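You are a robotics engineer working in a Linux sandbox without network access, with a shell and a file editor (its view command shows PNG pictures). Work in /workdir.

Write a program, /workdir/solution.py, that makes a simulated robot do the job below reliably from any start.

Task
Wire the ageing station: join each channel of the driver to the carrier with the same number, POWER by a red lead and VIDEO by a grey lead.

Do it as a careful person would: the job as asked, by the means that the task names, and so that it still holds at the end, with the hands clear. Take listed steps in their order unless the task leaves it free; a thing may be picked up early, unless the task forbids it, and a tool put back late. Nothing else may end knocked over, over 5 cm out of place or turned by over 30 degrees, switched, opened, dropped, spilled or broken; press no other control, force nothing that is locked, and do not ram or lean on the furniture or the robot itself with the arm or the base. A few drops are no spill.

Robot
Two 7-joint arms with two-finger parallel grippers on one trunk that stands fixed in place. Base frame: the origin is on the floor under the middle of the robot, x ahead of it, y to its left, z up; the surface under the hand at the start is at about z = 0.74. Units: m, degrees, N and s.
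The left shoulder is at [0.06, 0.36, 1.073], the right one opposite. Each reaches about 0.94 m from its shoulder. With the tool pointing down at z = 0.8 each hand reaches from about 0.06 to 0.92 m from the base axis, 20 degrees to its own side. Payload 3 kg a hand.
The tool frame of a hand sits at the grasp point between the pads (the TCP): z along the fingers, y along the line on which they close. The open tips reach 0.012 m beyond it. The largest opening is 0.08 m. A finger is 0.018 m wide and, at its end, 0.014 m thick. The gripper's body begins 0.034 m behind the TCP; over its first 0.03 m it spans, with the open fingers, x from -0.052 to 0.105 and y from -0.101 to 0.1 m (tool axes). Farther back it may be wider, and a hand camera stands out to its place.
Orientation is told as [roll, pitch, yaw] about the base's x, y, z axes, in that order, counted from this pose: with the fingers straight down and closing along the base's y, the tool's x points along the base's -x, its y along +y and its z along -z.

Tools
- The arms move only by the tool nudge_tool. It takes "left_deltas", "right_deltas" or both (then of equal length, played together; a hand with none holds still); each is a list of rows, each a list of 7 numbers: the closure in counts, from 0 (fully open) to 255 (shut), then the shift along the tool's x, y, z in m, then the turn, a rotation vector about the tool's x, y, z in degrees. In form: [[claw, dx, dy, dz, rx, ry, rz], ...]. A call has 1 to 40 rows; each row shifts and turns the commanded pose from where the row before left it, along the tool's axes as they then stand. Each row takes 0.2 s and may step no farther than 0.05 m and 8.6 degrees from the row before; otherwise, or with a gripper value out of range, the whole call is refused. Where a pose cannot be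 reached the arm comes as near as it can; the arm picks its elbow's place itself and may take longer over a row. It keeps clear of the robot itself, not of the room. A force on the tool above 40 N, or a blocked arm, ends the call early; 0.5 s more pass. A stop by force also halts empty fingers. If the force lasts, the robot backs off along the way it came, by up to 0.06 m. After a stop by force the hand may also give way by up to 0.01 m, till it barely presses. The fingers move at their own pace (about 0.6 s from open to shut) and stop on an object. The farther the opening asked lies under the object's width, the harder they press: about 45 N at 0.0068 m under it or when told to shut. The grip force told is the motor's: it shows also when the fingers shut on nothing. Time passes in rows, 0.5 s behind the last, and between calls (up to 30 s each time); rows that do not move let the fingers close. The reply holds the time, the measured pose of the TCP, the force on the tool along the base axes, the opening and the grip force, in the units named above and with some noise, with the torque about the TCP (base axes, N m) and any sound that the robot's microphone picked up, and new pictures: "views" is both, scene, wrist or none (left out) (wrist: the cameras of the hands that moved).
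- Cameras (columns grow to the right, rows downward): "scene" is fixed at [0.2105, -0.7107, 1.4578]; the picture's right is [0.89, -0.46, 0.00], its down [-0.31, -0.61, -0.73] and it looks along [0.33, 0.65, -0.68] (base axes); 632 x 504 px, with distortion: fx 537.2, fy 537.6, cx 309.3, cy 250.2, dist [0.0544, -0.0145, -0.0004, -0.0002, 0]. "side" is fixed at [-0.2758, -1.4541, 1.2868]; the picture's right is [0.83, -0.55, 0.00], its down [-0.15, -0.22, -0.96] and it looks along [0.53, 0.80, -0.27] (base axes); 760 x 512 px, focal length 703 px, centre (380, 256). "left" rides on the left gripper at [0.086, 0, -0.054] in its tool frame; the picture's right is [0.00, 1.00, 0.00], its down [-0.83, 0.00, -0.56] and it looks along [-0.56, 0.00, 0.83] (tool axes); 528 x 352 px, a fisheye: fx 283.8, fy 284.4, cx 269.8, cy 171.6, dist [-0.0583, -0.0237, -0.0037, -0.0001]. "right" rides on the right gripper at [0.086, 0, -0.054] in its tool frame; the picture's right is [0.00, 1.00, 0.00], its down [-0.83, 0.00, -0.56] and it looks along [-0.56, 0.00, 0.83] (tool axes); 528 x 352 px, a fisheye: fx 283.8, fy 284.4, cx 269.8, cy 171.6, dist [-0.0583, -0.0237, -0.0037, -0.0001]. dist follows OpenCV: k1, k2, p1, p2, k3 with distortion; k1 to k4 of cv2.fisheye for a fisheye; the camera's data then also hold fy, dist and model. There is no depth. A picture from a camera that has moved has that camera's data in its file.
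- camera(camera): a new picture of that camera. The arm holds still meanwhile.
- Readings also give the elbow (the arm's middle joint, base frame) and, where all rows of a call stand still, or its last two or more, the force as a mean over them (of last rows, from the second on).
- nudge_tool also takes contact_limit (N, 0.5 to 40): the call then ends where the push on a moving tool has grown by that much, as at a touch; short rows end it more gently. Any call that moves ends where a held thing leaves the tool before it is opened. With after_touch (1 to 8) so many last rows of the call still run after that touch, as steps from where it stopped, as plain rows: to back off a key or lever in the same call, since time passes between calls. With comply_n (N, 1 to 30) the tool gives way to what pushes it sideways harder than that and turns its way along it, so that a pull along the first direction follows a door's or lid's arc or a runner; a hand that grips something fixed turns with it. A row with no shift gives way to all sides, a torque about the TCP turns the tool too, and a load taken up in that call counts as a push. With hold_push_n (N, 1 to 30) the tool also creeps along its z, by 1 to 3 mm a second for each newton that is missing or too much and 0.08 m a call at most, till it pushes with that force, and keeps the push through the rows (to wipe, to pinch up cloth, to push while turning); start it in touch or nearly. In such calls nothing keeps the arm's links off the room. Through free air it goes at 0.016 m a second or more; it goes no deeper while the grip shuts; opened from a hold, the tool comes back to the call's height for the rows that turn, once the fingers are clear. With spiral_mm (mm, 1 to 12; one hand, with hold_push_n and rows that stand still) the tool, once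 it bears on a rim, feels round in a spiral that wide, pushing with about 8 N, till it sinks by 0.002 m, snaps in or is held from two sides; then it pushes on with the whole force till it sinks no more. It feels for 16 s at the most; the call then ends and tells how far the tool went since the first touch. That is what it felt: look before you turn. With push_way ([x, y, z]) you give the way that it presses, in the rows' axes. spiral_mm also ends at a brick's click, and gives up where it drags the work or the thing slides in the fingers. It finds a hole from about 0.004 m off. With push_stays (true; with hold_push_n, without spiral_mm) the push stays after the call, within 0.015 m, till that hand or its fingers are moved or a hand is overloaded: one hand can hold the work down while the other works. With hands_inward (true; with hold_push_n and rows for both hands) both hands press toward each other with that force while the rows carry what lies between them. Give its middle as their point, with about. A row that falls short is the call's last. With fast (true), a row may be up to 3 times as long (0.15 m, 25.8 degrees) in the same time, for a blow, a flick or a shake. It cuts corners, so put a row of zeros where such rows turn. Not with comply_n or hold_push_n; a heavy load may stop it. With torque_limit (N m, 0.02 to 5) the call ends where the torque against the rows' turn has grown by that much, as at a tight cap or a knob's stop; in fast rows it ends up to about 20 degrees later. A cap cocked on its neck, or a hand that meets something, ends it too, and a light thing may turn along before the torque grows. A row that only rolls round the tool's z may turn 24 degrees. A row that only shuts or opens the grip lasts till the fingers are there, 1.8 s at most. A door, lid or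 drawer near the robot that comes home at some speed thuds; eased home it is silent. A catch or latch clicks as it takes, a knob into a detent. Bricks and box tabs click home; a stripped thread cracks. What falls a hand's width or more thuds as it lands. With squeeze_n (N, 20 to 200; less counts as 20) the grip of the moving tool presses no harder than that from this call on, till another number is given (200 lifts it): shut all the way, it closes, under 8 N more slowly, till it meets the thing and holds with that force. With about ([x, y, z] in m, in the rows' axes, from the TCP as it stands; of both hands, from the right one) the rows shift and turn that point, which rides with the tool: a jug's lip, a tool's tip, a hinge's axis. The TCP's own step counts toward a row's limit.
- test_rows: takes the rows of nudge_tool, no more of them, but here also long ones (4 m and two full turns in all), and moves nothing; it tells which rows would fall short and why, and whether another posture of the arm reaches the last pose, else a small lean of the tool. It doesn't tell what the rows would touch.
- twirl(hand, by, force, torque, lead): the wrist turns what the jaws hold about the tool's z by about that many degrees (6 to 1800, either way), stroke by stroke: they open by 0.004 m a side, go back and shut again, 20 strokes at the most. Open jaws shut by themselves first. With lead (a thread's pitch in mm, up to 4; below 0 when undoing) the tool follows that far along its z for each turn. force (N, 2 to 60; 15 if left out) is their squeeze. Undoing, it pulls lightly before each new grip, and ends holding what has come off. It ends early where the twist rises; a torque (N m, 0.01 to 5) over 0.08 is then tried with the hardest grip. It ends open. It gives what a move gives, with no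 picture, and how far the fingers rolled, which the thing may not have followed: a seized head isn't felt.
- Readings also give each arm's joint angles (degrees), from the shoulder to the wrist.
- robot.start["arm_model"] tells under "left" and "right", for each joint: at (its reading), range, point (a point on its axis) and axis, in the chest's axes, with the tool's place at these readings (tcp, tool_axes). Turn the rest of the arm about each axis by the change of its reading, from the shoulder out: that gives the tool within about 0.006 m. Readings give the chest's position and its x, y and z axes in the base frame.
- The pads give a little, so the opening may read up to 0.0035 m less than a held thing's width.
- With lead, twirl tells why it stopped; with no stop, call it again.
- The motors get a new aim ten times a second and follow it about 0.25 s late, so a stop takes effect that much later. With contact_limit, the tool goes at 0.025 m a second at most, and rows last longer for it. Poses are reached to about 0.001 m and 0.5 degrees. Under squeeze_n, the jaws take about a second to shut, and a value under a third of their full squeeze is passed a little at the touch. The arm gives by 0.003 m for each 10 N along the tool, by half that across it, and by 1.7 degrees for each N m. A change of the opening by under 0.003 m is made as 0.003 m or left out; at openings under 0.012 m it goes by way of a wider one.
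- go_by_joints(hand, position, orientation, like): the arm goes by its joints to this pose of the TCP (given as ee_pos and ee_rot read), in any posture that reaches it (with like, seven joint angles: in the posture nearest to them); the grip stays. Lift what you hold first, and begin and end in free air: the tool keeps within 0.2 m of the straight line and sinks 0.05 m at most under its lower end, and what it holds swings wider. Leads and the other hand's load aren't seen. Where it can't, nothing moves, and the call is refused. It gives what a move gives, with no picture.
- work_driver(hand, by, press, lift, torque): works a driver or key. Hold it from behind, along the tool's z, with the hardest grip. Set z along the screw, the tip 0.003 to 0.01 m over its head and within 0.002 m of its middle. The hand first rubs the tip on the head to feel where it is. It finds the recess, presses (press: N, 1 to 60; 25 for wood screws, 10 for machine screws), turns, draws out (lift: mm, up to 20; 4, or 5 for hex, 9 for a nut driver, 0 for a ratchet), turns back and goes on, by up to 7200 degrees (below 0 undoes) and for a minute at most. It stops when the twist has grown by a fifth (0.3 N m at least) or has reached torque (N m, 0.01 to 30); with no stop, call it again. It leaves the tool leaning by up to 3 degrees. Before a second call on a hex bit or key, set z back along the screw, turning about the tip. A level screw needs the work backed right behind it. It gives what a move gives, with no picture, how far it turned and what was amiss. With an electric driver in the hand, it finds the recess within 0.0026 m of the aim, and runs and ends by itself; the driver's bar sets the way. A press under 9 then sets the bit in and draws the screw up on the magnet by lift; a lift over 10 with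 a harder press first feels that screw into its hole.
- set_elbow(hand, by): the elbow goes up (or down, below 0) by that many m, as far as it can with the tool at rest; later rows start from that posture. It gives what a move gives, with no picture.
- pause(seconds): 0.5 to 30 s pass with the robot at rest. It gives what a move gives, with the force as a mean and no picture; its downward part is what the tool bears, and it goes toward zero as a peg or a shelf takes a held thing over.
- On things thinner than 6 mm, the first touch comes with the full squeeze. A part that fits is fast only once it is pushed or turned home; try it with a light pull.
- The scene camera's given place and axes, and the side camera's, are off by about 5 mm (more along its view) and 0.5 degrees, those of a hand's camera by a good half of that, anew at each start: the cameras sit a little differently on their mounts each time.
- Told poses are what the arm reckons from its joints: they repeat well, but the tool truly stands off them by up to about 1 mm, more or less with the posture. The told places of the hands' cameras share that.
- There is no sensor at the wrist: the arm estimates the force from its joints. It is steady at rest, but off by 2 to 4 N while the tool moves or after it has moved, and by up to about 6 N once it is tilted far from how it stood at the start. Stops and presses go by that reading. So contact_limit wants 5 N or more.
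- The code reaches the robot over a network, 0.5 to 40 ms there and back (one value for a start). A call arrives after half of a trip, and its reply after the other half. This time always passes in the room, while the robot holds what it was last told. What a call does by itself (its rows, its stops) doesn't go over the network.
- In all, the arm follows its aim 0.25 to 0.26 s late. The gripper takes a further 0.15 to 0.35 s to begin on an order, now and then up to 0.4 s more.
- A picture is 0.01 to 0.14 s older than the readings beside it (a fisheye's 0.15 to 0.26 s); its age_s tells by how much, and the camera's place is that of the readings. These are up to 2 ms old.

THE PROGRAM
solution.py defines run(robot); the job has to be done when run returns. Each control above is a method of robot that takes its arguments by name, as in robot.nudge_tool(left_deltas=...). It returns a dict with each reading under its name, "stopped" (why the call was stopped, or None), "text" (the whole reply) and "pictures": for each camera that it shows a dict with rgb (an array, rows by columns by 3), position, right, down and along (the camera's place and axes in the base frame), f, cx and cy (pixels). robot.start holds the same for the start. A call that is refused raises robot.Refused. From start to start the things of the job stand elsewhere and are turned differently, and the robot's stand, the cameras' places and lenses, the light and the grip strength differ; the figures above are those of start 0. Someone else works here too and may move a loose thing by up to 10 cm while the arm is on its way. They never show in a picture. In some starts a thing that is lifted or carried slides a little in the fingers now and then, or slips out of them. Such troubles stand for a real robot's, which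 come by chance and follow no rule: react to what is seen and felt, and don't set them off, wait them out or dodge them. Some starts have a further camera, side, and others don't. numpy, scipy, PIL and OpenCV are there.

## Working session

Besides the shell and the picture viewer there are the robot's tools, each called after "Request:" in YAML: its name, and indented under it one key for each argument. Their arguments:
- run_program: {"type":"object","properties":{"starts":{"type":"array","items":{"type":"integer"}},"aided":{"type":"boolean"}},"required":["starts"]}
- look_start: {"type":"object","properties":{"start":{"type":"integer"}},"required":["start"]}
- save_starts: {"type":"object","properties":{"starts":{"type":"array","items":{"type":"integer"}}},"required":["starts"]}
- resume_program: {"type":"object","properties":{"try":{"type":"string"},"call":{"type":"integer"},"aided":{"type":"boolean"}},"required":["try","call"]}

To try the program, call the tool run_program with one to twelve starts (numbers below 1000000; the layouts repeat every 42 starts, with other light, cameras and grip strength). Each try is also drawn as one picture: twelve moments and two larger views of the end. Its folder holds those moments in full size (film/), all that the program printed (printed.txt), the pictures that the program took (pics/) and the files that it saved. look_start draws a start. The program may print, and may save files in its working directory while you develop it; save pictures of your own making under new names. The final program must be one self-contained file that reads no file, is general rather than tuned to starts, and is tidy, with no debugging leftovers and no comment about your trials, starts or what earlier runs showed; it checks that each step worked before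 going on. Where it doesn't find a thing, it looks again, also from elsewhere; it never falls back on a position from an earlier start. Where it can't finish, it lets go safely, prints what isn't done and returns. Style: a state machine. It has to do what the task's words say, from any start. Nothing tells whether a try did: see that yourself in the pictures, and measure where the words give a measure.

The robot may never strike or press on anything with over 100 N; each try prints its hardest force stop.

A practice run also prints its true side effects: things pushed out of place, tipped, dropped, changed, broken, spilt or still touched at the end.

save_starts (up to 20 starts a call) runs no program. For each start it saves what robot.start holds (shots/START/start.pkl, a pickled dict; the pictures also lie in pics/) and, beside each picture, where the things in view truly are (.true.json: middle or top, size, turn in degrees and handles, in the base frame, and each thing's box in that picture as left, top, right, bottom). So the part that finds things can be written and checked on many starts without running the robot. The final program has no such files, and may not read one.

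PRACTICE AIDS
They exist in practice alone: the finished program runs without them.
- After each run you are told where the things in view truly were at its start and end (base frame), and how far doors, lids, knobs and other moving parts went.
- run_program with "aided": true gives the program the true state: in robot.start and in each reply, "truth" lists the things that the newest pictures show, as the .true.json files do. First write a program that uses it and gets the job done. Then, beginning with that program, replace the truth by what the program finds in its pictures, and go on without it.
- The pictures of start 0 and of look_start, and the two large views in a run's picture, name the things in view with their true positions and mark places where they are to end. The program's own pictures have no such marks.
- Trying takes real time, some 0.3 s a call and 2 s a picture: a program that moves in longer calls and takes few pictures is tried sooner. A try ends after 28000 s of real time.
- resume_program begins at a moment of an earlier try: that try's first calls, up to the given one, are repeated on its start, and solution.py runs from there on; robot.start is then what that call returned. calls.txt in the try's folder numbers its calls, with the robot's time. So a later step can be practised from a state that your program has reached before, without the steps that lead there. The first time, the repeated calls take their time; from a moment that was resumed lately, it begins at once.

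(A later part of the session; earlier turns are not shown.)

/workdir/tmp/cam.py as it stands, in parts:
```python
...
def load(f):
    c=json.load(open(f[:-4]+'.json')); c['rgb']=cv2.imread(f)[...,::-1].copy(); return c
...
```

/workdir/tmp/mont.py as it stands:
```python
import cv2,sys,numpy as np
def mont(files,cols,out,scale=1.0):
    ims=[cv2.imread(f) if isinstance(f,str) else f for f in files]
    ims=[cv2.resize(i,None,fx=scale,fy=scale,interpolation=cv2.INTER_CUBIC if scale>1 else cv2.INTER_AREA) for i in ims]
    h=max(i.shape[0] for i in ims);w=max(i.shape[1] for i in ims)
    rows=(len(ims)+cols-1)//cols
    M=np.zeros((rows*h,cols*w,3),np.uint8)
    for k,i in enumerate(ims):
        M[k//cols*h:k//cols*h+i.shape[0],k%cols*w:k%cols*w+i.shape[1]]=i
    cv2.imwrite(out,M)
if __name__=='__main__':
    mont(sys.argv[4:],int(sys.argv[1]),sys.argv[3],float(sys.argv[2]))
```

Request:
run_program:
  starts: [0,3,36,38,25,39]

```text
start 0: the program ran to its end; ended at 100 s after 99 calls; force stops 0; side effects: none; picture: runs/012_start0/film.png
truly, at the start (base frame, m): red lead middle [0.506, 0.325, 0.743]; red plug middle [0.612, 0.319, 0.746], turned -106.0 degrees; red plug middle [0.599, 0.275, 0.746], turned -106.0 degrees; red lead middle [0.413, 0.1, 0.743]; red plug middle [0.517, 0.081, 0.746], turned -113.0 degrees; red plug middle [0.499, 0.039, 0.746], turned -113.0 degrees; red lead middle [0.445, -0.173, 0.743]; red plug middle [0.528, -0.106, 0.746], turned -64.0 degrees; red plug middle [0.548, -0.148, 0.746], turned -63.0 degrees; red lead middle [0.438, -0.372, 0.744]; red plug middle [0.523, -0.303, 0.746], turned -58.0 degrees; red plug middle [0.533, -0.342, 0.746], turned -59.0 degrees; grey lead middle [0.489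, 0.156, 0.743]; grey plug middle [0.596, 0.171, 0.746], turned -95.0 degrees; grey plug middle [0.593, 0.125, 0.746], turned -95.0 degrees; grey lead middle [0.485, -0.056, 0.743]
truly, at the end (base frame, m): red lead middle [0.506, 0.325, 0.743]; red plug middle [0.612, 0.319, 0.746], turned -106.0 degrees; red plug middle [0.599, 0.275, 0.746], turned -106.0 degrees; red lead middle [0.413, 0.1, 0.743]; red plug middle [0.517, 0.081, 0.746], turned -113.0 degrees; red plug middle [0.499, 0.039, 0.746], turned -113.0 degrees; red lead middle [0.445, -0.173, 0.743]; red plug middle [0.528, -0.106, 0.746], turned -64.0 degrees; red plug middle [0.548, -0.148, 0.746], turned -63.0 degrees; red lead middle [0.438, -0.372, 0.744]; red plug middle [0.523, -0.303, 0.746], turned -58.0 degrees; red plug middle [0.533, -0.342, 0.746], turned -59.0 degrees; grey lead middle [0.489, 0.156, 0.743]; grey plug middle [0.596, 0.171, 0.746], turned -95.0 degrees; grey plug middle [0.593, 0.125, 0.746], turned -95.0 degrees; grey lead middle [0.485, -0.056, 0.743]
rig [ 0.644 -0.072  0.   ] 0.0 0.5257657766342163 1.9003779888153076
left 8 44 (44, np.float64(0.1844141287343102)) frame [ 0.6426 -0.0702  0.7395] 0.08 1.2938005924224854 
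   mount [ 2.2 -4.2  2.1] [ 0.12  0.02 -0.38] car [ 0.2  0.1  0.1  0.  -0.2  0.2  0.   0. ]
right 8 40 (40, np.float64(0.2632118863224607)) frame [ 0.6413 -0.0694  0.74  ] 0.13 0.9940609931945801 
   mount [ 0.2 -0.6  5.6] [-0.03  0.01  0.09] car [-0.   0.  -0.2 -0.5 -0.1  0.2 -0.3  0.4]

start 3: the program ran to its end; ended at 106 s after 99 calls; force stops 0; side effects: none; picture: runs/012_start3/film.png
truly, at the start (base frame, m): red lead middle [0.6, 0.155, 0.743]; red plug middle [0.678, 0.228, 0.746], turned -59.0 degrees; red plug middle [0.7, 0.187, 0.746], turned -59.0 degrees; red lead middle [0.569, 0.022, 0.743]; red plug middle [0.672, -0.002, 0.746], turned -117.0 degrees; red plug middle [0.652, -0.043, 0.746], turned -116.0 degrees; red lead middle [0.56, -0.252, 0.743]; red plug middle [0.655, -0.205, 0.746], turned -76.0 degrees; red plug middle [0.666, -0.249, 0.746], turned -76.0 degrees; red lead middle [0.562, -0.424, 0.743]; red plug middle [0.665, -0.397, 0.746], turned -88.0 degrees; red plug middle [0.666, -0.443, 0.746], turned -88.0 degrees; grey lead middle [0.524, 0.09, 0.744]; grey plug middle [0.63, 0.074, 0.746], turned -108.0 degrees; grey plug middle [0.622, 0.057, 0.746], turned -97.0 degrees; grey lead middle [0.567, -0.079, 0.743]
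truly, at the end (base frame, m): red lead middle [0.6, 0.155, 0.743]; red plug middle [0.678, 0.228, 0.746], turned -59.0 degrees; red plug middle [0.7, 0.187, 0.746], turned -59.0 degrees; red lead middle [0.569, 0.022, 0.743]; red plug middle [0.672, -0.002, 0.746], turned -117.0 degrees; red plug middle [0.652, -0.043, 0.746], turned -116.0 degrees; red lead middle [0.56, -0.252, 0.743]; red plug middle [0.655, -0.205, 0.746], turned -76.0 degrees; red plug middle [0.666, -0.249, 0.746], turned -76.0 degrees; red lead middle [0.562, -0.424, 0.743]; red plug middle [0.665, -0.397, 0.746], turned -88.0 degrees; red plug middle [0.666, -0.443, 0.746], turned -88.0 degrees; grey lead middle [0.524, 0.09, 0.744]; grey plug middle [0.63, 0.074, 0.746], turned -108.0 degrees; grey plug middle [0.622, 0.057, 0.746], turned -97.0 degrees; grey lead middle [0.567, -0.079, 0.743]
rig [ 0.742 -0.17   0.   ] 0.0 0.46109166741371155 1.6600027084350586
left 8 44 (44, np.float64(0.36120386270653465)) frame [ 0.742  -0.169   0.7409] 0.1 1.3657457828521729 
   mount [ 0.2  1.5 -1.5] [ 0.06 -0.14 -0.02] car [ 0.8 -0.7  0.2 -0.4  0.   0.8  0.   0. ]
right 8 44 (44, np.float64(0.29293572704004184)) frame [ 0.7432 -0.1708  0.74  ] -0.16 1.097078561782837 
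   mount [ 1.5 -1.3  1.8] [ 0.05 -0.19 -0.  ] car [-0.  -0.  -0.   0.8  0.1 -0.1  0.4 -0. ]

start 36: the program ran to its end; ended at 113 s after 99 calls; force stops 0; side effects: none; picture: runs/012_start36/film.png
truly, at the start (base frame, m): red lead middle [0.567, 0.353, 0.743]; red plug middle [0.66, 0.404, 0.746], turned -74.0 degrees; red plug middle [0.673, 0.36, 0.746], turned -74.0 degrees; red lead middle [0.452, 0.058, 0.742]; red plug middle [0.556, 0.08, 0.747], turned -91.0 degrees; red plug middle [0.555, 0.034, 0.746], turned -91.0 degrees; red lead middle [0.588, -0.024, 0.743]; red plug middle [0.69, 0.008, 0.746], turned -84.0 degrees; red plug middle [0.692, -0.037, 0.746], turned -90.0 degrees; red lead middle [0.526, -0.23, 0.744]; red plug middle [0.618, -0.175, 0.746], turned -73.0 degrees; red plug middle [0.631, -0.223, 0.746], turned -71.0 degrees; grey lead middle [0.506, 0.281, 0.743]; grey plug middle [0.613, 0.277, 0.746], turned -104.0 degrees; grey plug middle [0.602, 0.233, 0.746], turned -104.0 degrees; grey lead middle [0.56, 0.08, 0.749]
truly, at the end (base frame, m): red lead middle [0.567, 0.353, 0.743]; red plug middle [0.66, 0.404, 0.746], turned -74.0 degrees; red plug middle [0.673, 0.36, 0.746], turned -74.0 degrees; red lead middle [0.452, 0.058, 0.742]; red plug middle [0.556, 0.08, 0.747], turned -91.0 degrees; red plug middle [0.555, 0.034, 0.746], turned -91.0 degrees; red lead middle [0.588, -0.024, 0.743]; red plug middle [0.69, 0.008, 0.746], turned -84.0 degrees; red plug middle [0.692, -0.037, 0.746], turned -90.0 degrees; red lead middle [0.526, -0.23, 0.744]; red plug middle [0.618, -0.175, 0.746], turned -73.0 degrees; red plug middle [0.631, -0.223, 0.746], turned -71.0 degrees; grey lead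 middle [0.506, 0.281, 0.743]; grey plug middle [0.613, 0.277, 0.746], turned -104.0 degrees; grey plug middle [0.602, 0.233, 0.746], turned -104.0 degrees; grey lead middle [0.56, 0.08, 0.749]
rig [0.738 0.026 0.   ] 0.5 0.606131911277771 1.564054012298584
left 8 47 (47, np.float64(0.1669676659709775)) frame [0.7424 0.0287 0.7394] 0.01 1.3479547500610352 
   mount [1.1 0.1 0.2] [-0.14 -0.21 -0.27] car [ 0.2  0.3  0.1  0.1  0.2 -0.4  0.   0. ]
right 8 46 (46, np.float64(0.1886706140970307)) frame [0.7425 0.0301 0.7397] 0.01 1.1279807090759277 
   mount [ 1.8 -0.6 -2.5] [ 0.34  0.15 -0.34] car [ 0.  -0.  -0.6 -0.2  0.1  0.2  0.1  0.1]

start 38: the program ran to its end; ended at 101 s after 99 calls; force stops 0; side effects: none; picture: runs/012_start38/film.png
truly, at the start (base frame, m): red lead middle [0.572, 0.373, 0.743]; red plug middle [0.673, 0.34, 0.746], turned -121.0 degrees; red plug middle [0.649, 0.301, 0.746], turned -121.0 degrees; red lead middle [0.486, 0.093, 0.743]; red plug middle [0.588, 0.12, 0.746], turned -88.0 degrees; red plug middle [0.59, 0.074, 0.746], turned -88.0 degrees; red lead middle [0.525, -0.076, 0.743]; red plug middle [0.629, -0.054, 0.746], turned -91.0 degrees; red plug middle [0.628, -0.101, 0.746], turned -91.0 degrees; red lead middle [0.473, -0.176, 0.743]; red plug middle [0.578, -0.164, 0.746], turned -96.0 degrees; red plug middle [0.573, -0.21, 0.746], turned -96.0 degrees; grey lead middle [0.573, 0.184, 0.743]; grey plug middle [0.672, 0.226, 0.746], turned -79.0 degrees; grey plug middle [0.681, 0.181, 0.746], turned -79.0 degrees; grey lead middle [0.542, -0.007, 0.743]
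truly, at the end (base frame, m): red lead middle [0.572, 0.373, 0.743]; red plug middle [0.673, 0.34, 0.746], turned -121.0 degrees; red plug middle [0.649, 0.301, 0.746], turned -121.0 degrees; red lead middle [0.486, 0.093, 0.743]; red plug middle [0.588, 0.12, 0.746], turned -88.0 degrees; red plug middle [0.59, 0.074, 0.746], turned -88.0 degrees; red lead middle [0.525, -0.076, 0.743]; red plug middle [0.629, -0.054, 0.746], turned -91.0 degrees; red plug middle [0.628, -0.101, 0.746], turned -91.0 degrees; red lead middle [0.473, -0.176, 0.743]; red plug middle [0.578, -0.164, 0.746], turned -96.0 degrees; red plug middle [0.573, -0.21, 0.746], turned -96.0 degrees; grey lead middle [0.573, 0.184, 0.743]; grey plug middle [0.672, 0.226, 0.746], turned -79.0 degrees; grey plug middle [0.681, 0.181, 0.746], turned -79.0 degrees; grey lead middle [0.542, -0.007, 0.743]
rig [ 0.738 -0.022  0.   ] 0.5 0.6206079721450806 1.7988567352294922
left 8 49 (49, np.float64(0.24760480047775013)) frame [ 0.7426 -0.0192  0.7393] 0.04 1.4117364883422852 
   mount [ 0.5  0.3 -8. ] [-0.03 -0.2  -0.28] car [-0.  -0.2 -0.  -0.2  0.1 -0.1  0.   0. ]
right 8 45 (45, np.float64(0.14043064587560372)) frame [ 0.7426 -0.0194  0.7397] -0.09 0.9761788845062256 
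   mount [ 1.2 -0.4 -1.9] [ 0.11 -0.14 -0.02] car [ 0.  -0.   0.   0.5  0.1 -0.1  0.3 -0.3]

start 25: the program ran to its end; ended at 108 s after 99 calls; force stops 0; side effects: none; picture: runs/012_start25/film.png
truly, at the start (base frame, m): red lead middle [0.745, 0.332, 0.743]; red plug middle [0.848, 0.356, 0.746], turned -89.0 degrees; red plug middle [0.849, 0.31, 0.746], turned -89.0 degrees; red lead middle [0.58, 0.125, 0.743]; red plug middle [0.684, 0.109, 0.746], turned -110.0 degrees; red plug middle [0.667, 0.065, 0.746], turned -108.0 degrees; red lead middle [0.644, -0.157, 0.744]; red plug middle [0.739, -0.11, 0.746], turned -79.0 degrees; red plug middle [0.747, -0.155, 0.746], turned -79.0 degrees; red lead middle [0.584, -0.369, 0.743]; red plug middle [0.666, -0.301, 0.746], turned -63.0 degrees; red plug middle [0.687, -0.342, 0.746], turned -63.0 degrees; grey lead middle [0.575, 0.156, 0.745]; grey plug middle [0.676, 0.2, 0.746], turned -77.0 degrees; grey plug middle [0.681, 0.153, 0.746], turned -78.0 degrees; grey lead middle [0.592, -0.066, 0.743]
truly, at the end (base frame, m): red lead middle [0.745, 0.332, 0.743]; red plug middle [0.848, 0.356, 0.746], turned -89.0 degrees; red plug middle [0.849, 0.31, 0.746], turned -89.0 degrees; red lead middle [0.58, 0.125, 0.743]; red plug middle [0.684, 0.109, 0.746], turned -110.0 degrees; red plug middle [0.667, 0.065, 0.746], turned -108.0 degrees; red lead middle [0.644, -0.157, 0.744]; red plug middle [0.739, -0.11, 0.746], turned -79.0 degrees; red plug middle [0.747, -0.155, 0.746], turned -79.0 degrees; red lead middle [0.584, -0.369, 0.743]; red plug middle [0.666, -0.301, 0.746], turned -63.0 degrees; red plug middle [0.687, -0.342, 0.746], turned -63.0 degrees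; grey lead middle [0.575, 0.156, 0.745]; grey plug middle [0.676, 0.2, 0.746], turned -77.0 degrees; grey plug middle [0.681, 0.153, 0.746], turned -78.0 degrees; grey lead middle [0.592, -0.066, 0.743]
rig [ 0.788 -0.074  0.   ] -0.5 0.5832158327102661 0.8942348957061768
left 8 45 (45, np.float64(0.2246190515692926)) frame [ 0.7921 -0.0701  0.7391] -0.04 1.0919978618621826 
   mount [ 0.9 -0.8  3.1] [-0.02  0.19 -0.01] car [-0.   0.   0.   0.1  0.2 -0.1  0.   0. ]
right 8 50 (50, np.float64(0.12430709308725489)) frame [ 0.7927 -0.0702  0.7397] -0.01 1.190488576889038 
   mount [ 1.5 -0.6 -5.5] [ 0.01  0.24 -0.21] car [-0.  -0.  -0.1  0.3 -0.1  0.1  0.   0.1]

start 39: the program ran to its end; ended at 107 s after 99 calls; force stops 0; side effects: none; picture: runs/012_start39/film.png
truly, at the start (base frame, m): red lead middle [0.385, 0.144, 0.74]; red plug middle [0.487, 0.171, 0.746], turned -88.0 degrees; red plug middle [0.489, 0.125, 0.746], turned -88.0 degrees; red lead middle [0.451, 0.038, 0.743]; red plug middle [0.557, 0.03, 0.746], turned -107.0 degrees; red plug middle [0.544, -0.014, 0.746], turned -107.0 degrees; red lead middle [0.464, -0.15, 0.743]; red plug middle [0.57, -0.142, 0.746], turned -98.0 degrees; red plug middle [0.563, -0.188, 0.746], turned -98.0 degrees; red lead middle [0.44, -0.296, 0.744]; red plug middle [0.544, -0.316, 0.746], turned -112.0 degrees; red plug middle [0.526, -0.358, 0.746], turned -113.0 degrees; grey lead middle [0.546, 0.047, 0.744]; grey plug middle [0.651, 0.064, 0.746], turned -93.0 degrees; grey plug middle [0.649, 0.018, 0.746], turned -93.0 degrees; grey lead middle [0.486, -0.067, 0.743]
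truly, at the end (base frame, m): red lead middle [0.385, 0.144, 0.74]; red plug middle [0.487, 0.171, 0.746], turned -88.0 degrees; red plug middle [0.489, 0.125, 0.746], turned -88.0 degrees; red lead middle [0.451, 0.038, 0.743]; red plug middle [0.557, 0.03, 0.746], turned -107.0 degrees; red plug middle [0.544, -0.014, 0.746], turned -107.0 degrees; red lead middle [0.464, -0.15, 0.743]; red plug middle [0.57, -0.142, 0.746], turned -98.0 degrees; red plug middle [0.563, -0.188, 0.746], turned -98.0 degrees; red lead middle [0.44, -0.296, 0.744]; red plug middle [0.544, -0.316, 0.746], turned -112.0 degrees; red plug middle [0.526, -0.358, 0.746], turned -113.0 degrees; grey lead middle [0.546, 0.047, 0.744]; grey plug middle [0.651, 0.064, 0.746], turned -93.0 degrees; grey plug middle [0.649, 0.018, 0.746], turned -93.0 degrees; grey lead middle [0.486, -0.067, 0.743]
rig [ 0.69  -0.122  0.   ] -0.5 0.6315951347351074 0.9875414371490479
left 8 38 (43, np.float64(0.5658734435891933)) frame [ 0.6921 -0.1214  0.7395] -0.18 1.066239833831787 
   mount [-0.4  1.6  1.7] [0.03 0.11 0.07] car [ 0.4 -0.1  0.1 -0.1  0.1  0.5  0.   0. ]
right 8 44 (44, np.float64(0.24771057111739267)) frame [ 0.6933 -0.1197  0.74  ] -0.08 0.9740054607391357 
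   mount [0.4 0.4 3.1] [ 0.06  0.19 -0.16] car [ 0.   0.   0.   0.7  0.1 -0.1  0.4 -0.1]
```

```bash
cd /workdir; ls runs/011_start11/pics/*left.png | tail -8 > /tmp/l; ls runs/011_start11/pics/*right.png | tail -8 >> /tmp/l; python3 tmp/mont.py 4 0.9 tmp/m.png $(cat /tmp/l)
```

```text
(no output)
```

View /workdir/tmp/m.png

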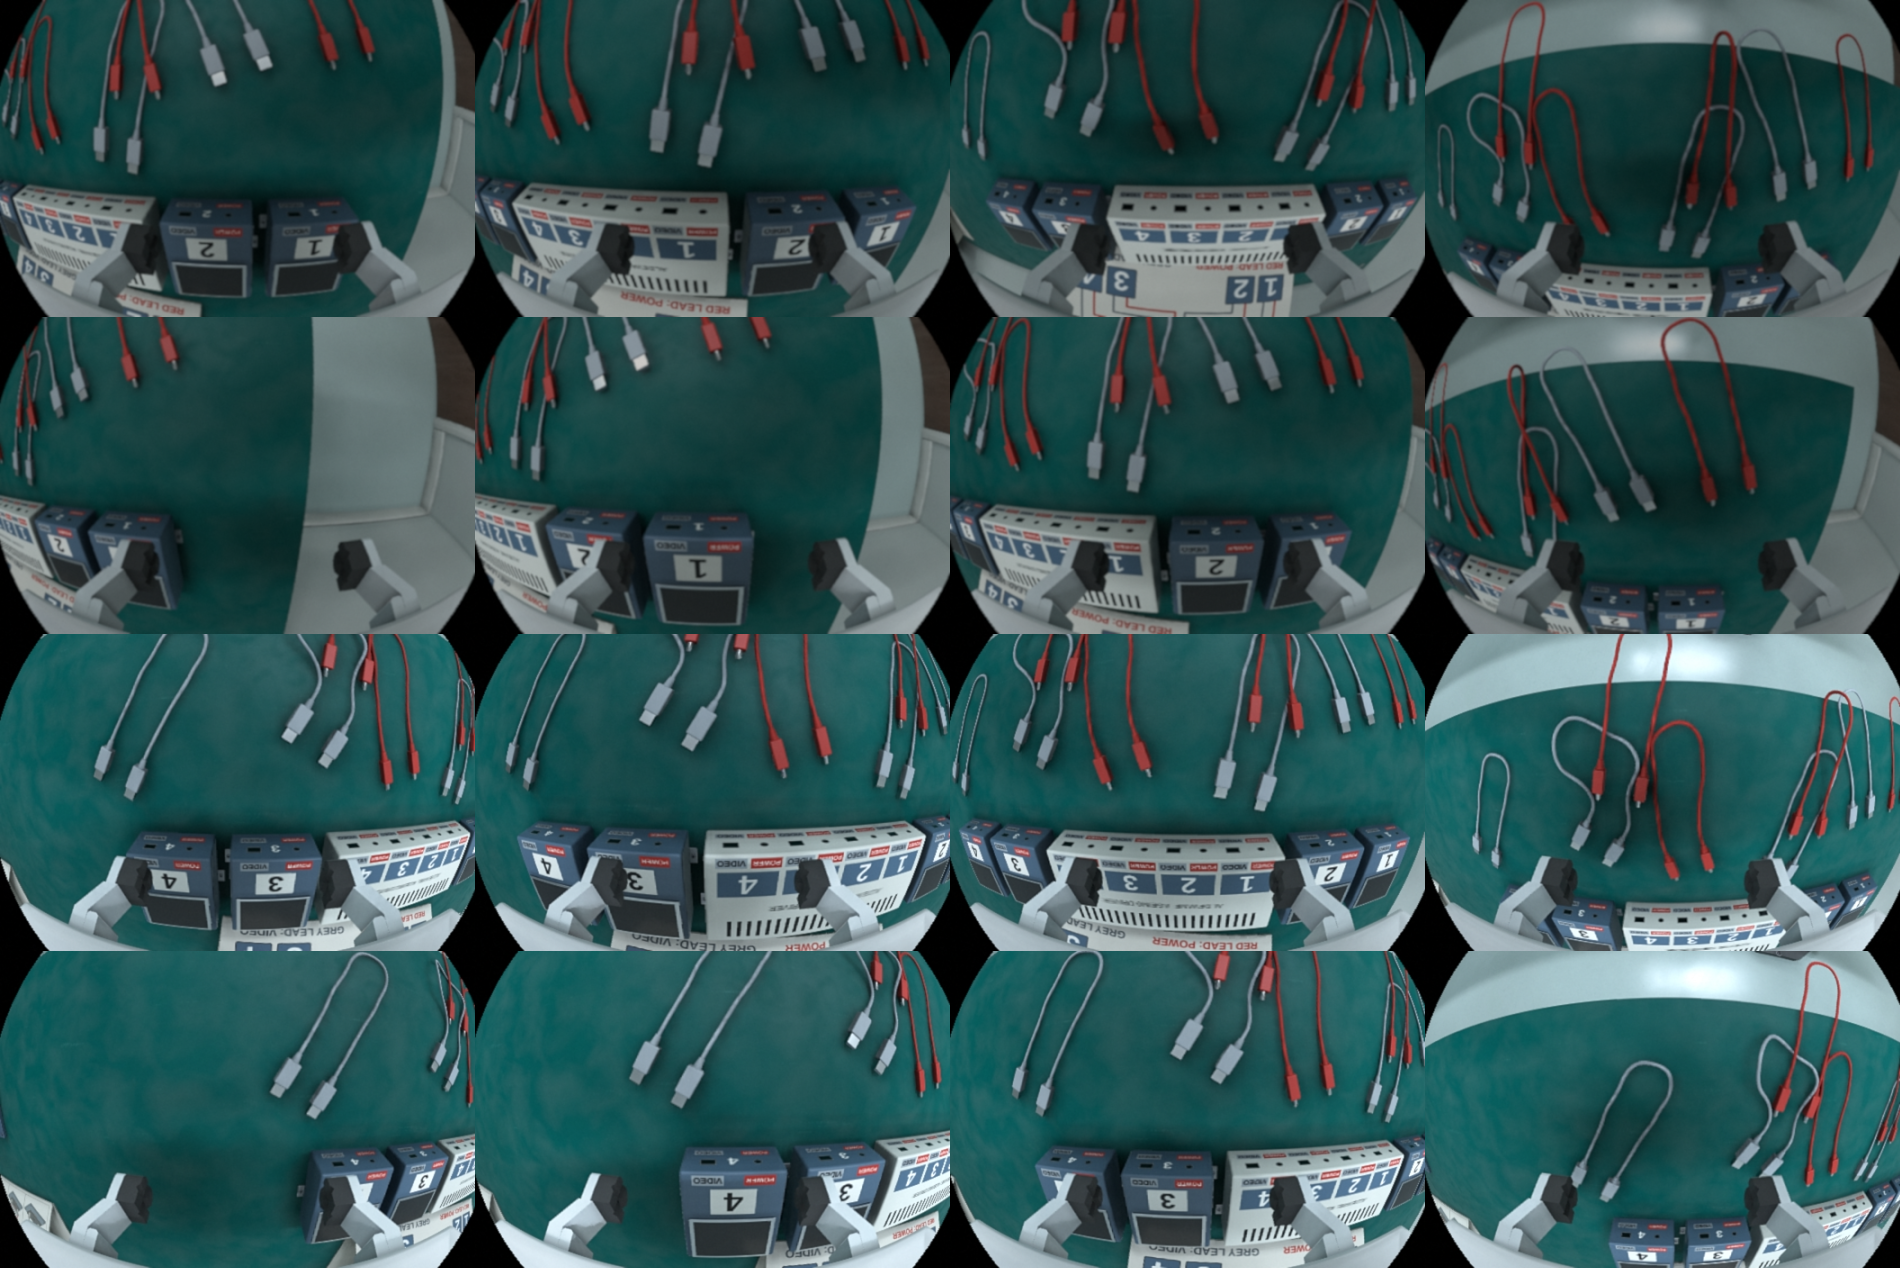

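```bash
cd /workdir; ls shots/11/pics shots/39/pics; python3 tmp/mont.py 2 1.3 tmp/m.png shots/11/pics/000_scene.png shots/39/pics/000_scene.png $(ls shots/39/pics/000_side.png shots/11/pics/000_side.png 2>/dev/null)
```

```text
shots/11/pics:
000_left.json
000_left.png
000_left.true.json
000_right.json
000_right.png
000_right.true.json
000_scene.json
000_scene.png
000_scene.true.json
000_side.json
000_side.png
000_side.true.json

shots/39/pics:
000_left.json
000_left.png
000_left.true.json
000_right.json
000_right.png
000_right.true.json
000_scene.json
000_scene.png
000_scene.true.json
000_side.json
000_side.png
000_side.true.json
```

View /workdir/tmp/m.png

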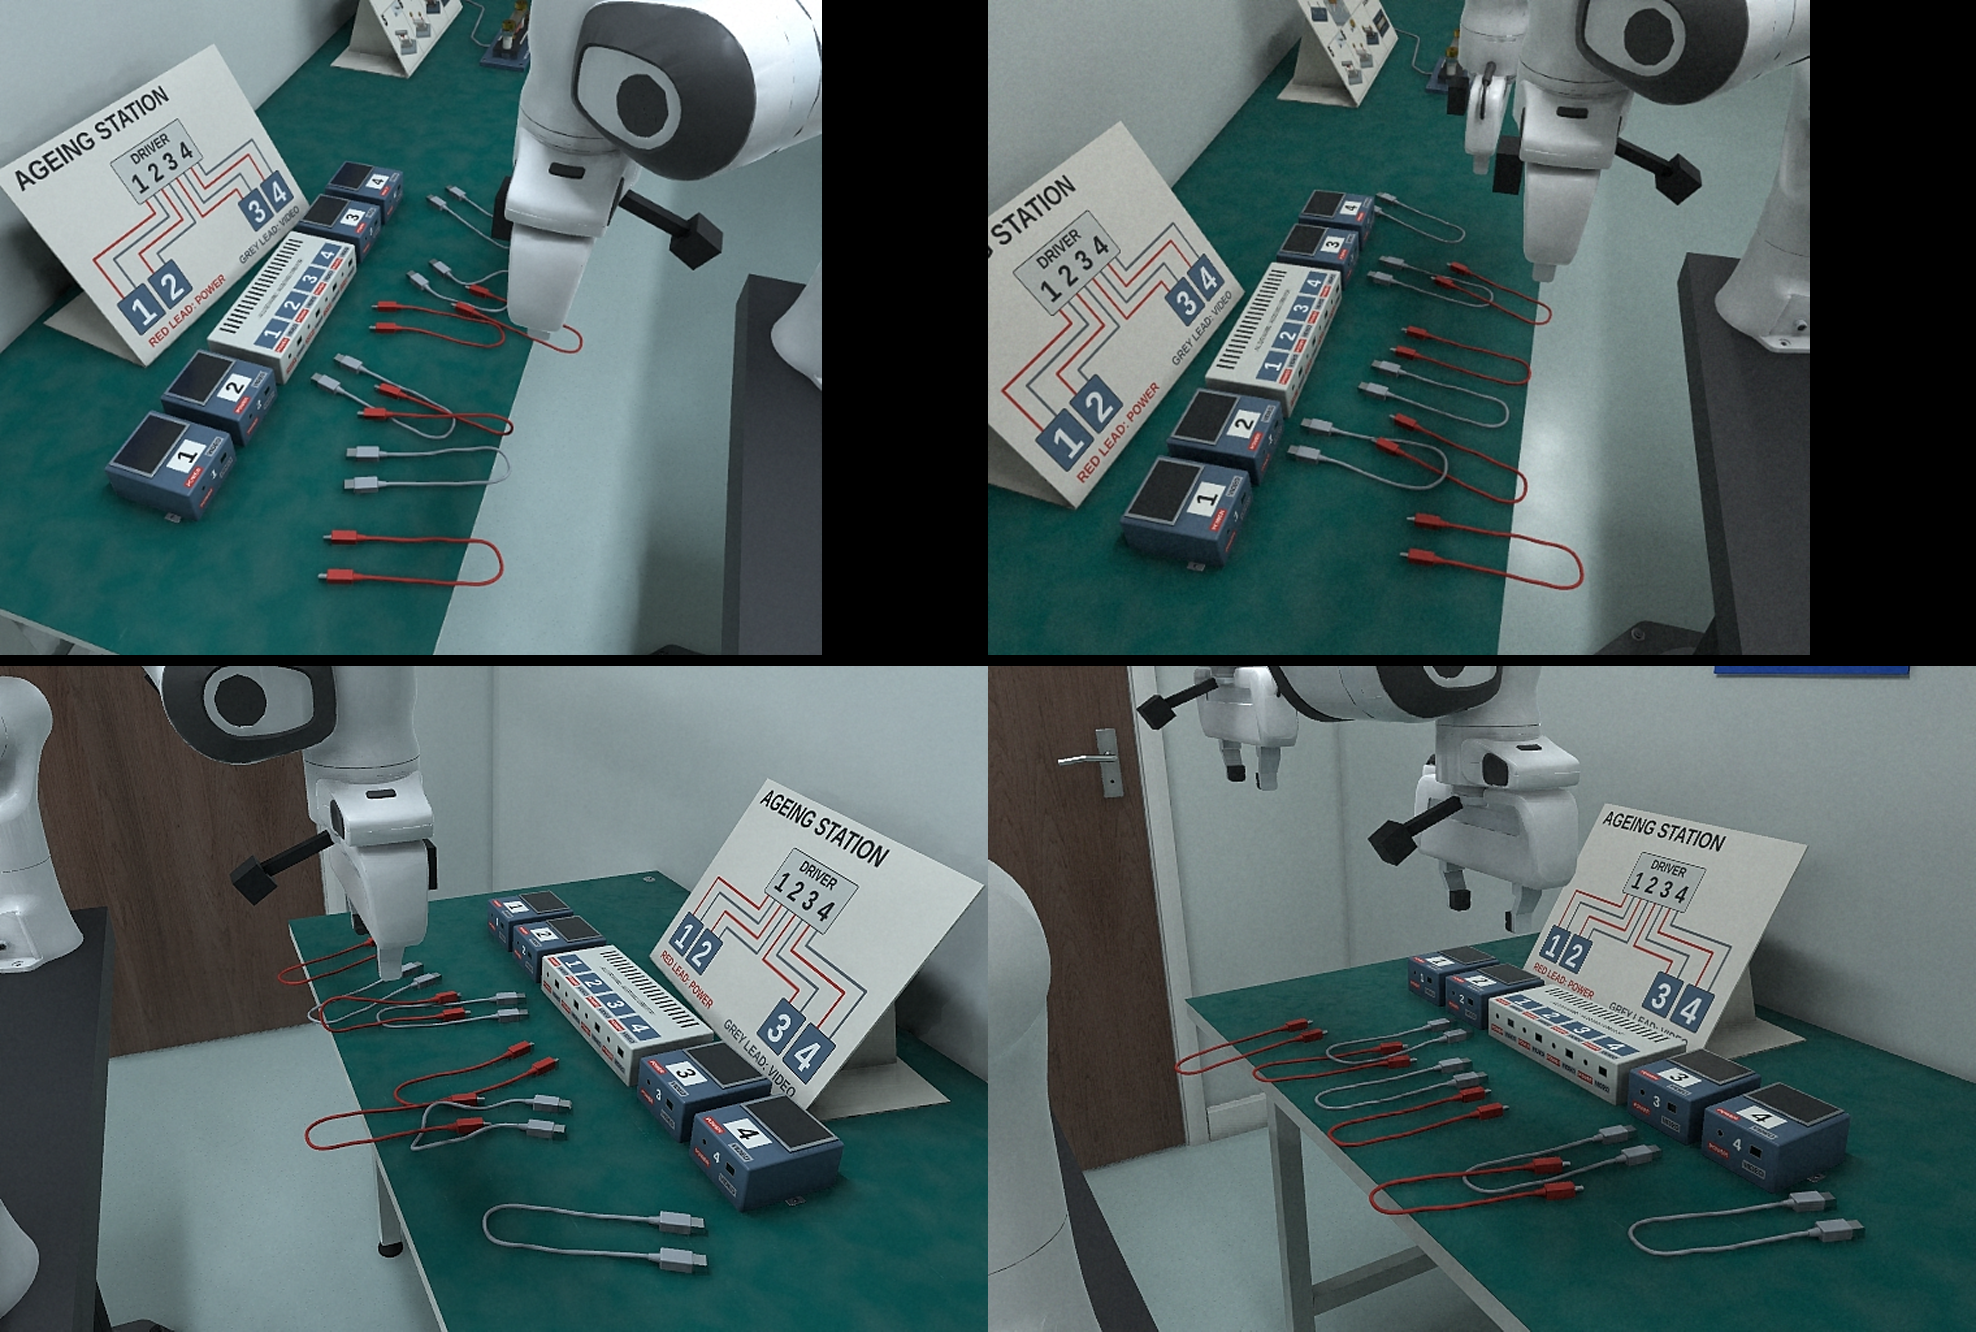

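```bash
cd /workdir; ls -la --time-style=full-iso runs/012_*/log.json runs/012_*/solution.py | awk '{print $7,$9}'; python3 - <<'E'
import json
l=json.load(open('/workdir/runs/012_start0/log.json'))
print(l[0][2].keys()); print(l[2][2]['text']); print(l[3][2]['text']); print(l[4][2])
E
```

```text
21:33:28.050488076 runs/012_start0/log.json
21:32:20.894330818 runs/012_start0/solution.py
21:33:39.846487546 runs/012_start25/log.json
21:32:30.215637971 runs/012_start25/solution.py
21:33:31.490487922 runs/012_start3/log.json
21:32:21.044364449 runs/012_start3/solution.py
21:33:34.182487801 runs/012_start36/log.json
21:32:21.123544119 runs/012_start36/solution.py
21:33:28.854488040 runs/012_start38/log.json
21:32:20.626226184 runs/012_start38/solution.py
21:33:39.170487577 runs/012_start39/log.json
21:32:30.394744132 runs/012_start39/solution.py
dict_keys(['stopped', 'text', 'time', 'left_ee_pos', 'left_ee_rot', 'left_wrist_force', 'left_ft_torque', 'left_gripper_width', 'left_finger_force', 'left_joint angles', 'left_elbow', 'right_ee_pos', 'right_ee_rot', 'right_wrist_force', 'right_ft_torque', 'right_gripper_width', 'right_finger_force', 'right_joint angles', 'right_elbow', 'chest position', 'chest axes', 'pictures', 'arm_model'])
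time: 4.8
left_ee_pos: [0.6314, 0.2279, 0.8436]
left_ee_rot: [-0.1, -24.0, 0.2]
left_wrist_force: [-1.7, -1.3, 0.2]
left_ft_torque: [0.3, -0.12, 0.12]
left_gripper_width: 0.0799
left_finger_force: 0.1
left_joint angles: [21.6, 25.0, -11.9, 132.4, -28.5, -0.5, 40.6]
left_elbow: [0.259, 0.3, 1.3249]
right_ee_pos: [0.4201, -0.5199, 1.0529]
right_ee_rot: [0.0, 0.1, 0.1]
right_wrist_force: [-0.7, 0.0, -0.2]
right_ft_torque: [-0.23, 0.07, 0.2]
right_gripper_width: 0.0799
right_finger_force: 0.0
right_joint angles: [-10.1, -26.4, -13.2, 147.6, -6.9, 58.5, -18.4]
right_elbow: [-0.011, -0.3661, 1.392]
left joints allow a turn about the tool's z of: [280.0, -160.0]
chest position: [0.0, -0.0, 1.0729]
chest axes: [[1.0, 0.0, 0.0001], [0.0, 1.0, 0.0], [-0.0001, 0.0, 1.0]]
time: 5.9
left_ee_pos: [0.6315, 0.2278, 0.8439]
left_ee_rot: [-0.1, -24.0, 0.2]
left_wrist_force: [-1.6, -1.4, 0.1]
left_mean force: [-1.54, -1.41, 0.17]
left_ft_torque: [0.3, -0.12, 0.12]
left_gripper_width: 0.0799
left_finger_force: 0.1
left_joint angles: [21.6, 25.0, -11.9, 132.4, -28.5, -0.4, 40.6]
left_elbow: [0.2579, 0.2999, 1.3251]
right_ee_pos: [0.4202, -0.5199, 1.0529]
right_ee_rot: [0.0, 0.2, 0.1]
right_wrist_force: [-0.6, 0.0, -0.3]
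right_mean force: [-0.6, -0.02, -0.32]
right_ft_torque: [-0.24, 0.1, 0.18]
right_gripper_width: 0.0799
right_finger_force: 0.0
right_joint angles: [-10.1, -26.4, -13.2, 147.6, -6.9, 58.5, -18.4]
right_elbow: [-0.011, -0.3661, 1.392]
chest position: [0.0001, -0.0, 1.0729]
chest axes: [[1.0, 0.0, 0.0], [0.0, 1.0, 0.0], [0.0, 0.0, 1.0]]
{'stopped': None, 'text': 'taken', 'taken': '', 'pictures': {'left': {'position': [0.5304, 0.2273, 0.8583], 'right': [-0.0036, 1.0, -0.0008], 'down': [0.5274, 0.0026, 0.8496], 'along': [0.8496, 0.0027, -0.5274], 'f': 283.8, 'cx': 269.8, 'cy': 171.6, 'fy': 284.4, 'dist': [-0.0583, -0.0237, -0.0037, -0.0001], 'model': 'fisheye', 'age_s': 0.224}}}
```

```bash
cd /workdir; ls runs/005_start0/pics runs/006_start0/pics runs/007_start0/pics runs/008_start0/pics | grep -v json | tr '\n' ' '; python3 tmp/mont.py 4 0.9 tmp/m.png $(ls runs/007_start0/pics/*_left.png runs/007_start0/pics/*_right.png runs/008_start0/pics/*_left.png runs/008_start0/pics/*_right.png | grep -v /000 | tail -16)
```

```text
runs/005_start0/pics: 000_left.png 000_right.png 000_scene.png 000_side.png 006_left.png 009_left.png 012_left.png 016_left.png 019_left.png 023_left.png 026_left.png 030_left.png 033_left.png 037_left.png 040_left.png 044_left.png 047_left.png 054_right.png 058_right.png 061_right.png 065_right.png 068_right.png 072_right.png 075_right.png 079_right.png 082_right.png  runs/006_start0/pics: 000_left.png 000_right.png 000_scene.png 000_side.png 006_left.png 009_left.png 013_left.png 016_left.png 021_left.png 027_left.png 031_left.png 035_left.png 038_left.png 042_left.png 048_right.png 052_right.png 055_right.png  runs/007_start0/pics: 000_left.png 000_right.png 000_scene.png 000_side.png 007_left.png 010_left.png 014_left.png 015_scene.png 019_left.png 020_scene.png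 022_right.png 042_left.png 043_scene.png 045_right.png 051_left.png 053_right.png 054_scene.png 057_left.png  runs/008_start0/pics: 000_left.png 000_right.png 000_scene.png 000_side.png 012_left.png 033_left.png 034_left.png 045_left.png 048_left.png 049_left.png 050_scene.png 060_left.png 086_left.png 087_left.png 097_left.png 101_left.png 102_left.png 103_scene.png 114_left.png 128_left.png 129_left.png 140_left.png 143_left.png 144_left.png 145_scene.png 155_left.png 175_left.png 176_left.png 186_left.png 189_left.png 190_left.png 194_left.png 
```

View /workdir/tmp/m.png

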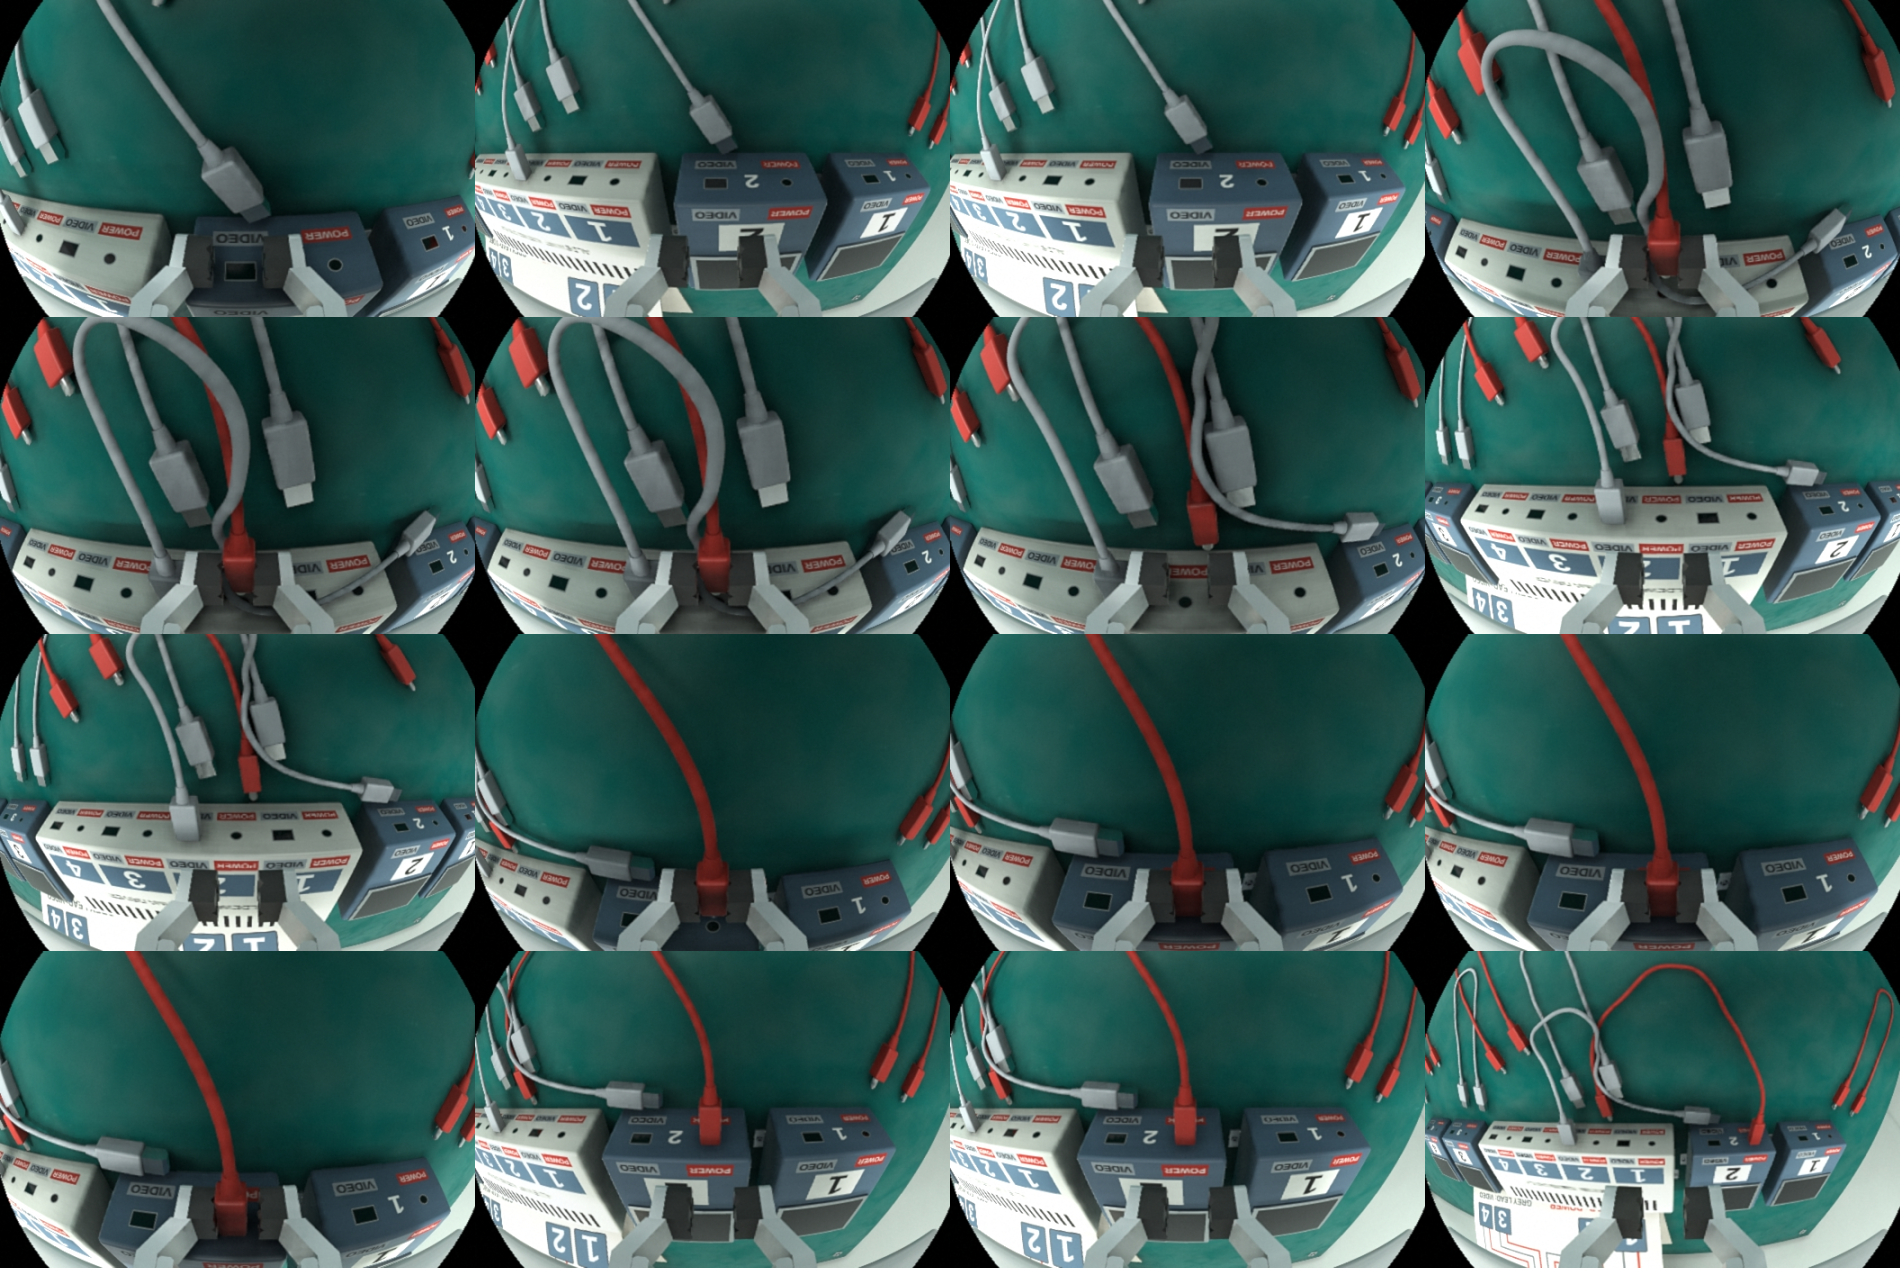

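```bash
cd /workdir; python3 - <<'E'
import cv2,numpy as np
fs=['runs/007_start0/pics/%s_left.png'%n for n in ('010','014','019','042')]+['runs/008_start0/pics/%s_left.png'%n for n in ('012','033','060','114','155','175')]
t=[]
for f in fs:
    im=cv2.imread(f)[205:335,215:325]
    im=cv2.resize(im,None,fx=3.4,fy=3.4,interpolation=cv2.INTER_CUBIC)
    t.append(np.clip(im*1.6,0,255).astype(np.uint8))
cv2.imwrite('tmp/m.png',np.vstack([np.hstack(t[:5]),np.hstack(t[5:])]))
E
```

```text
(no output)
```

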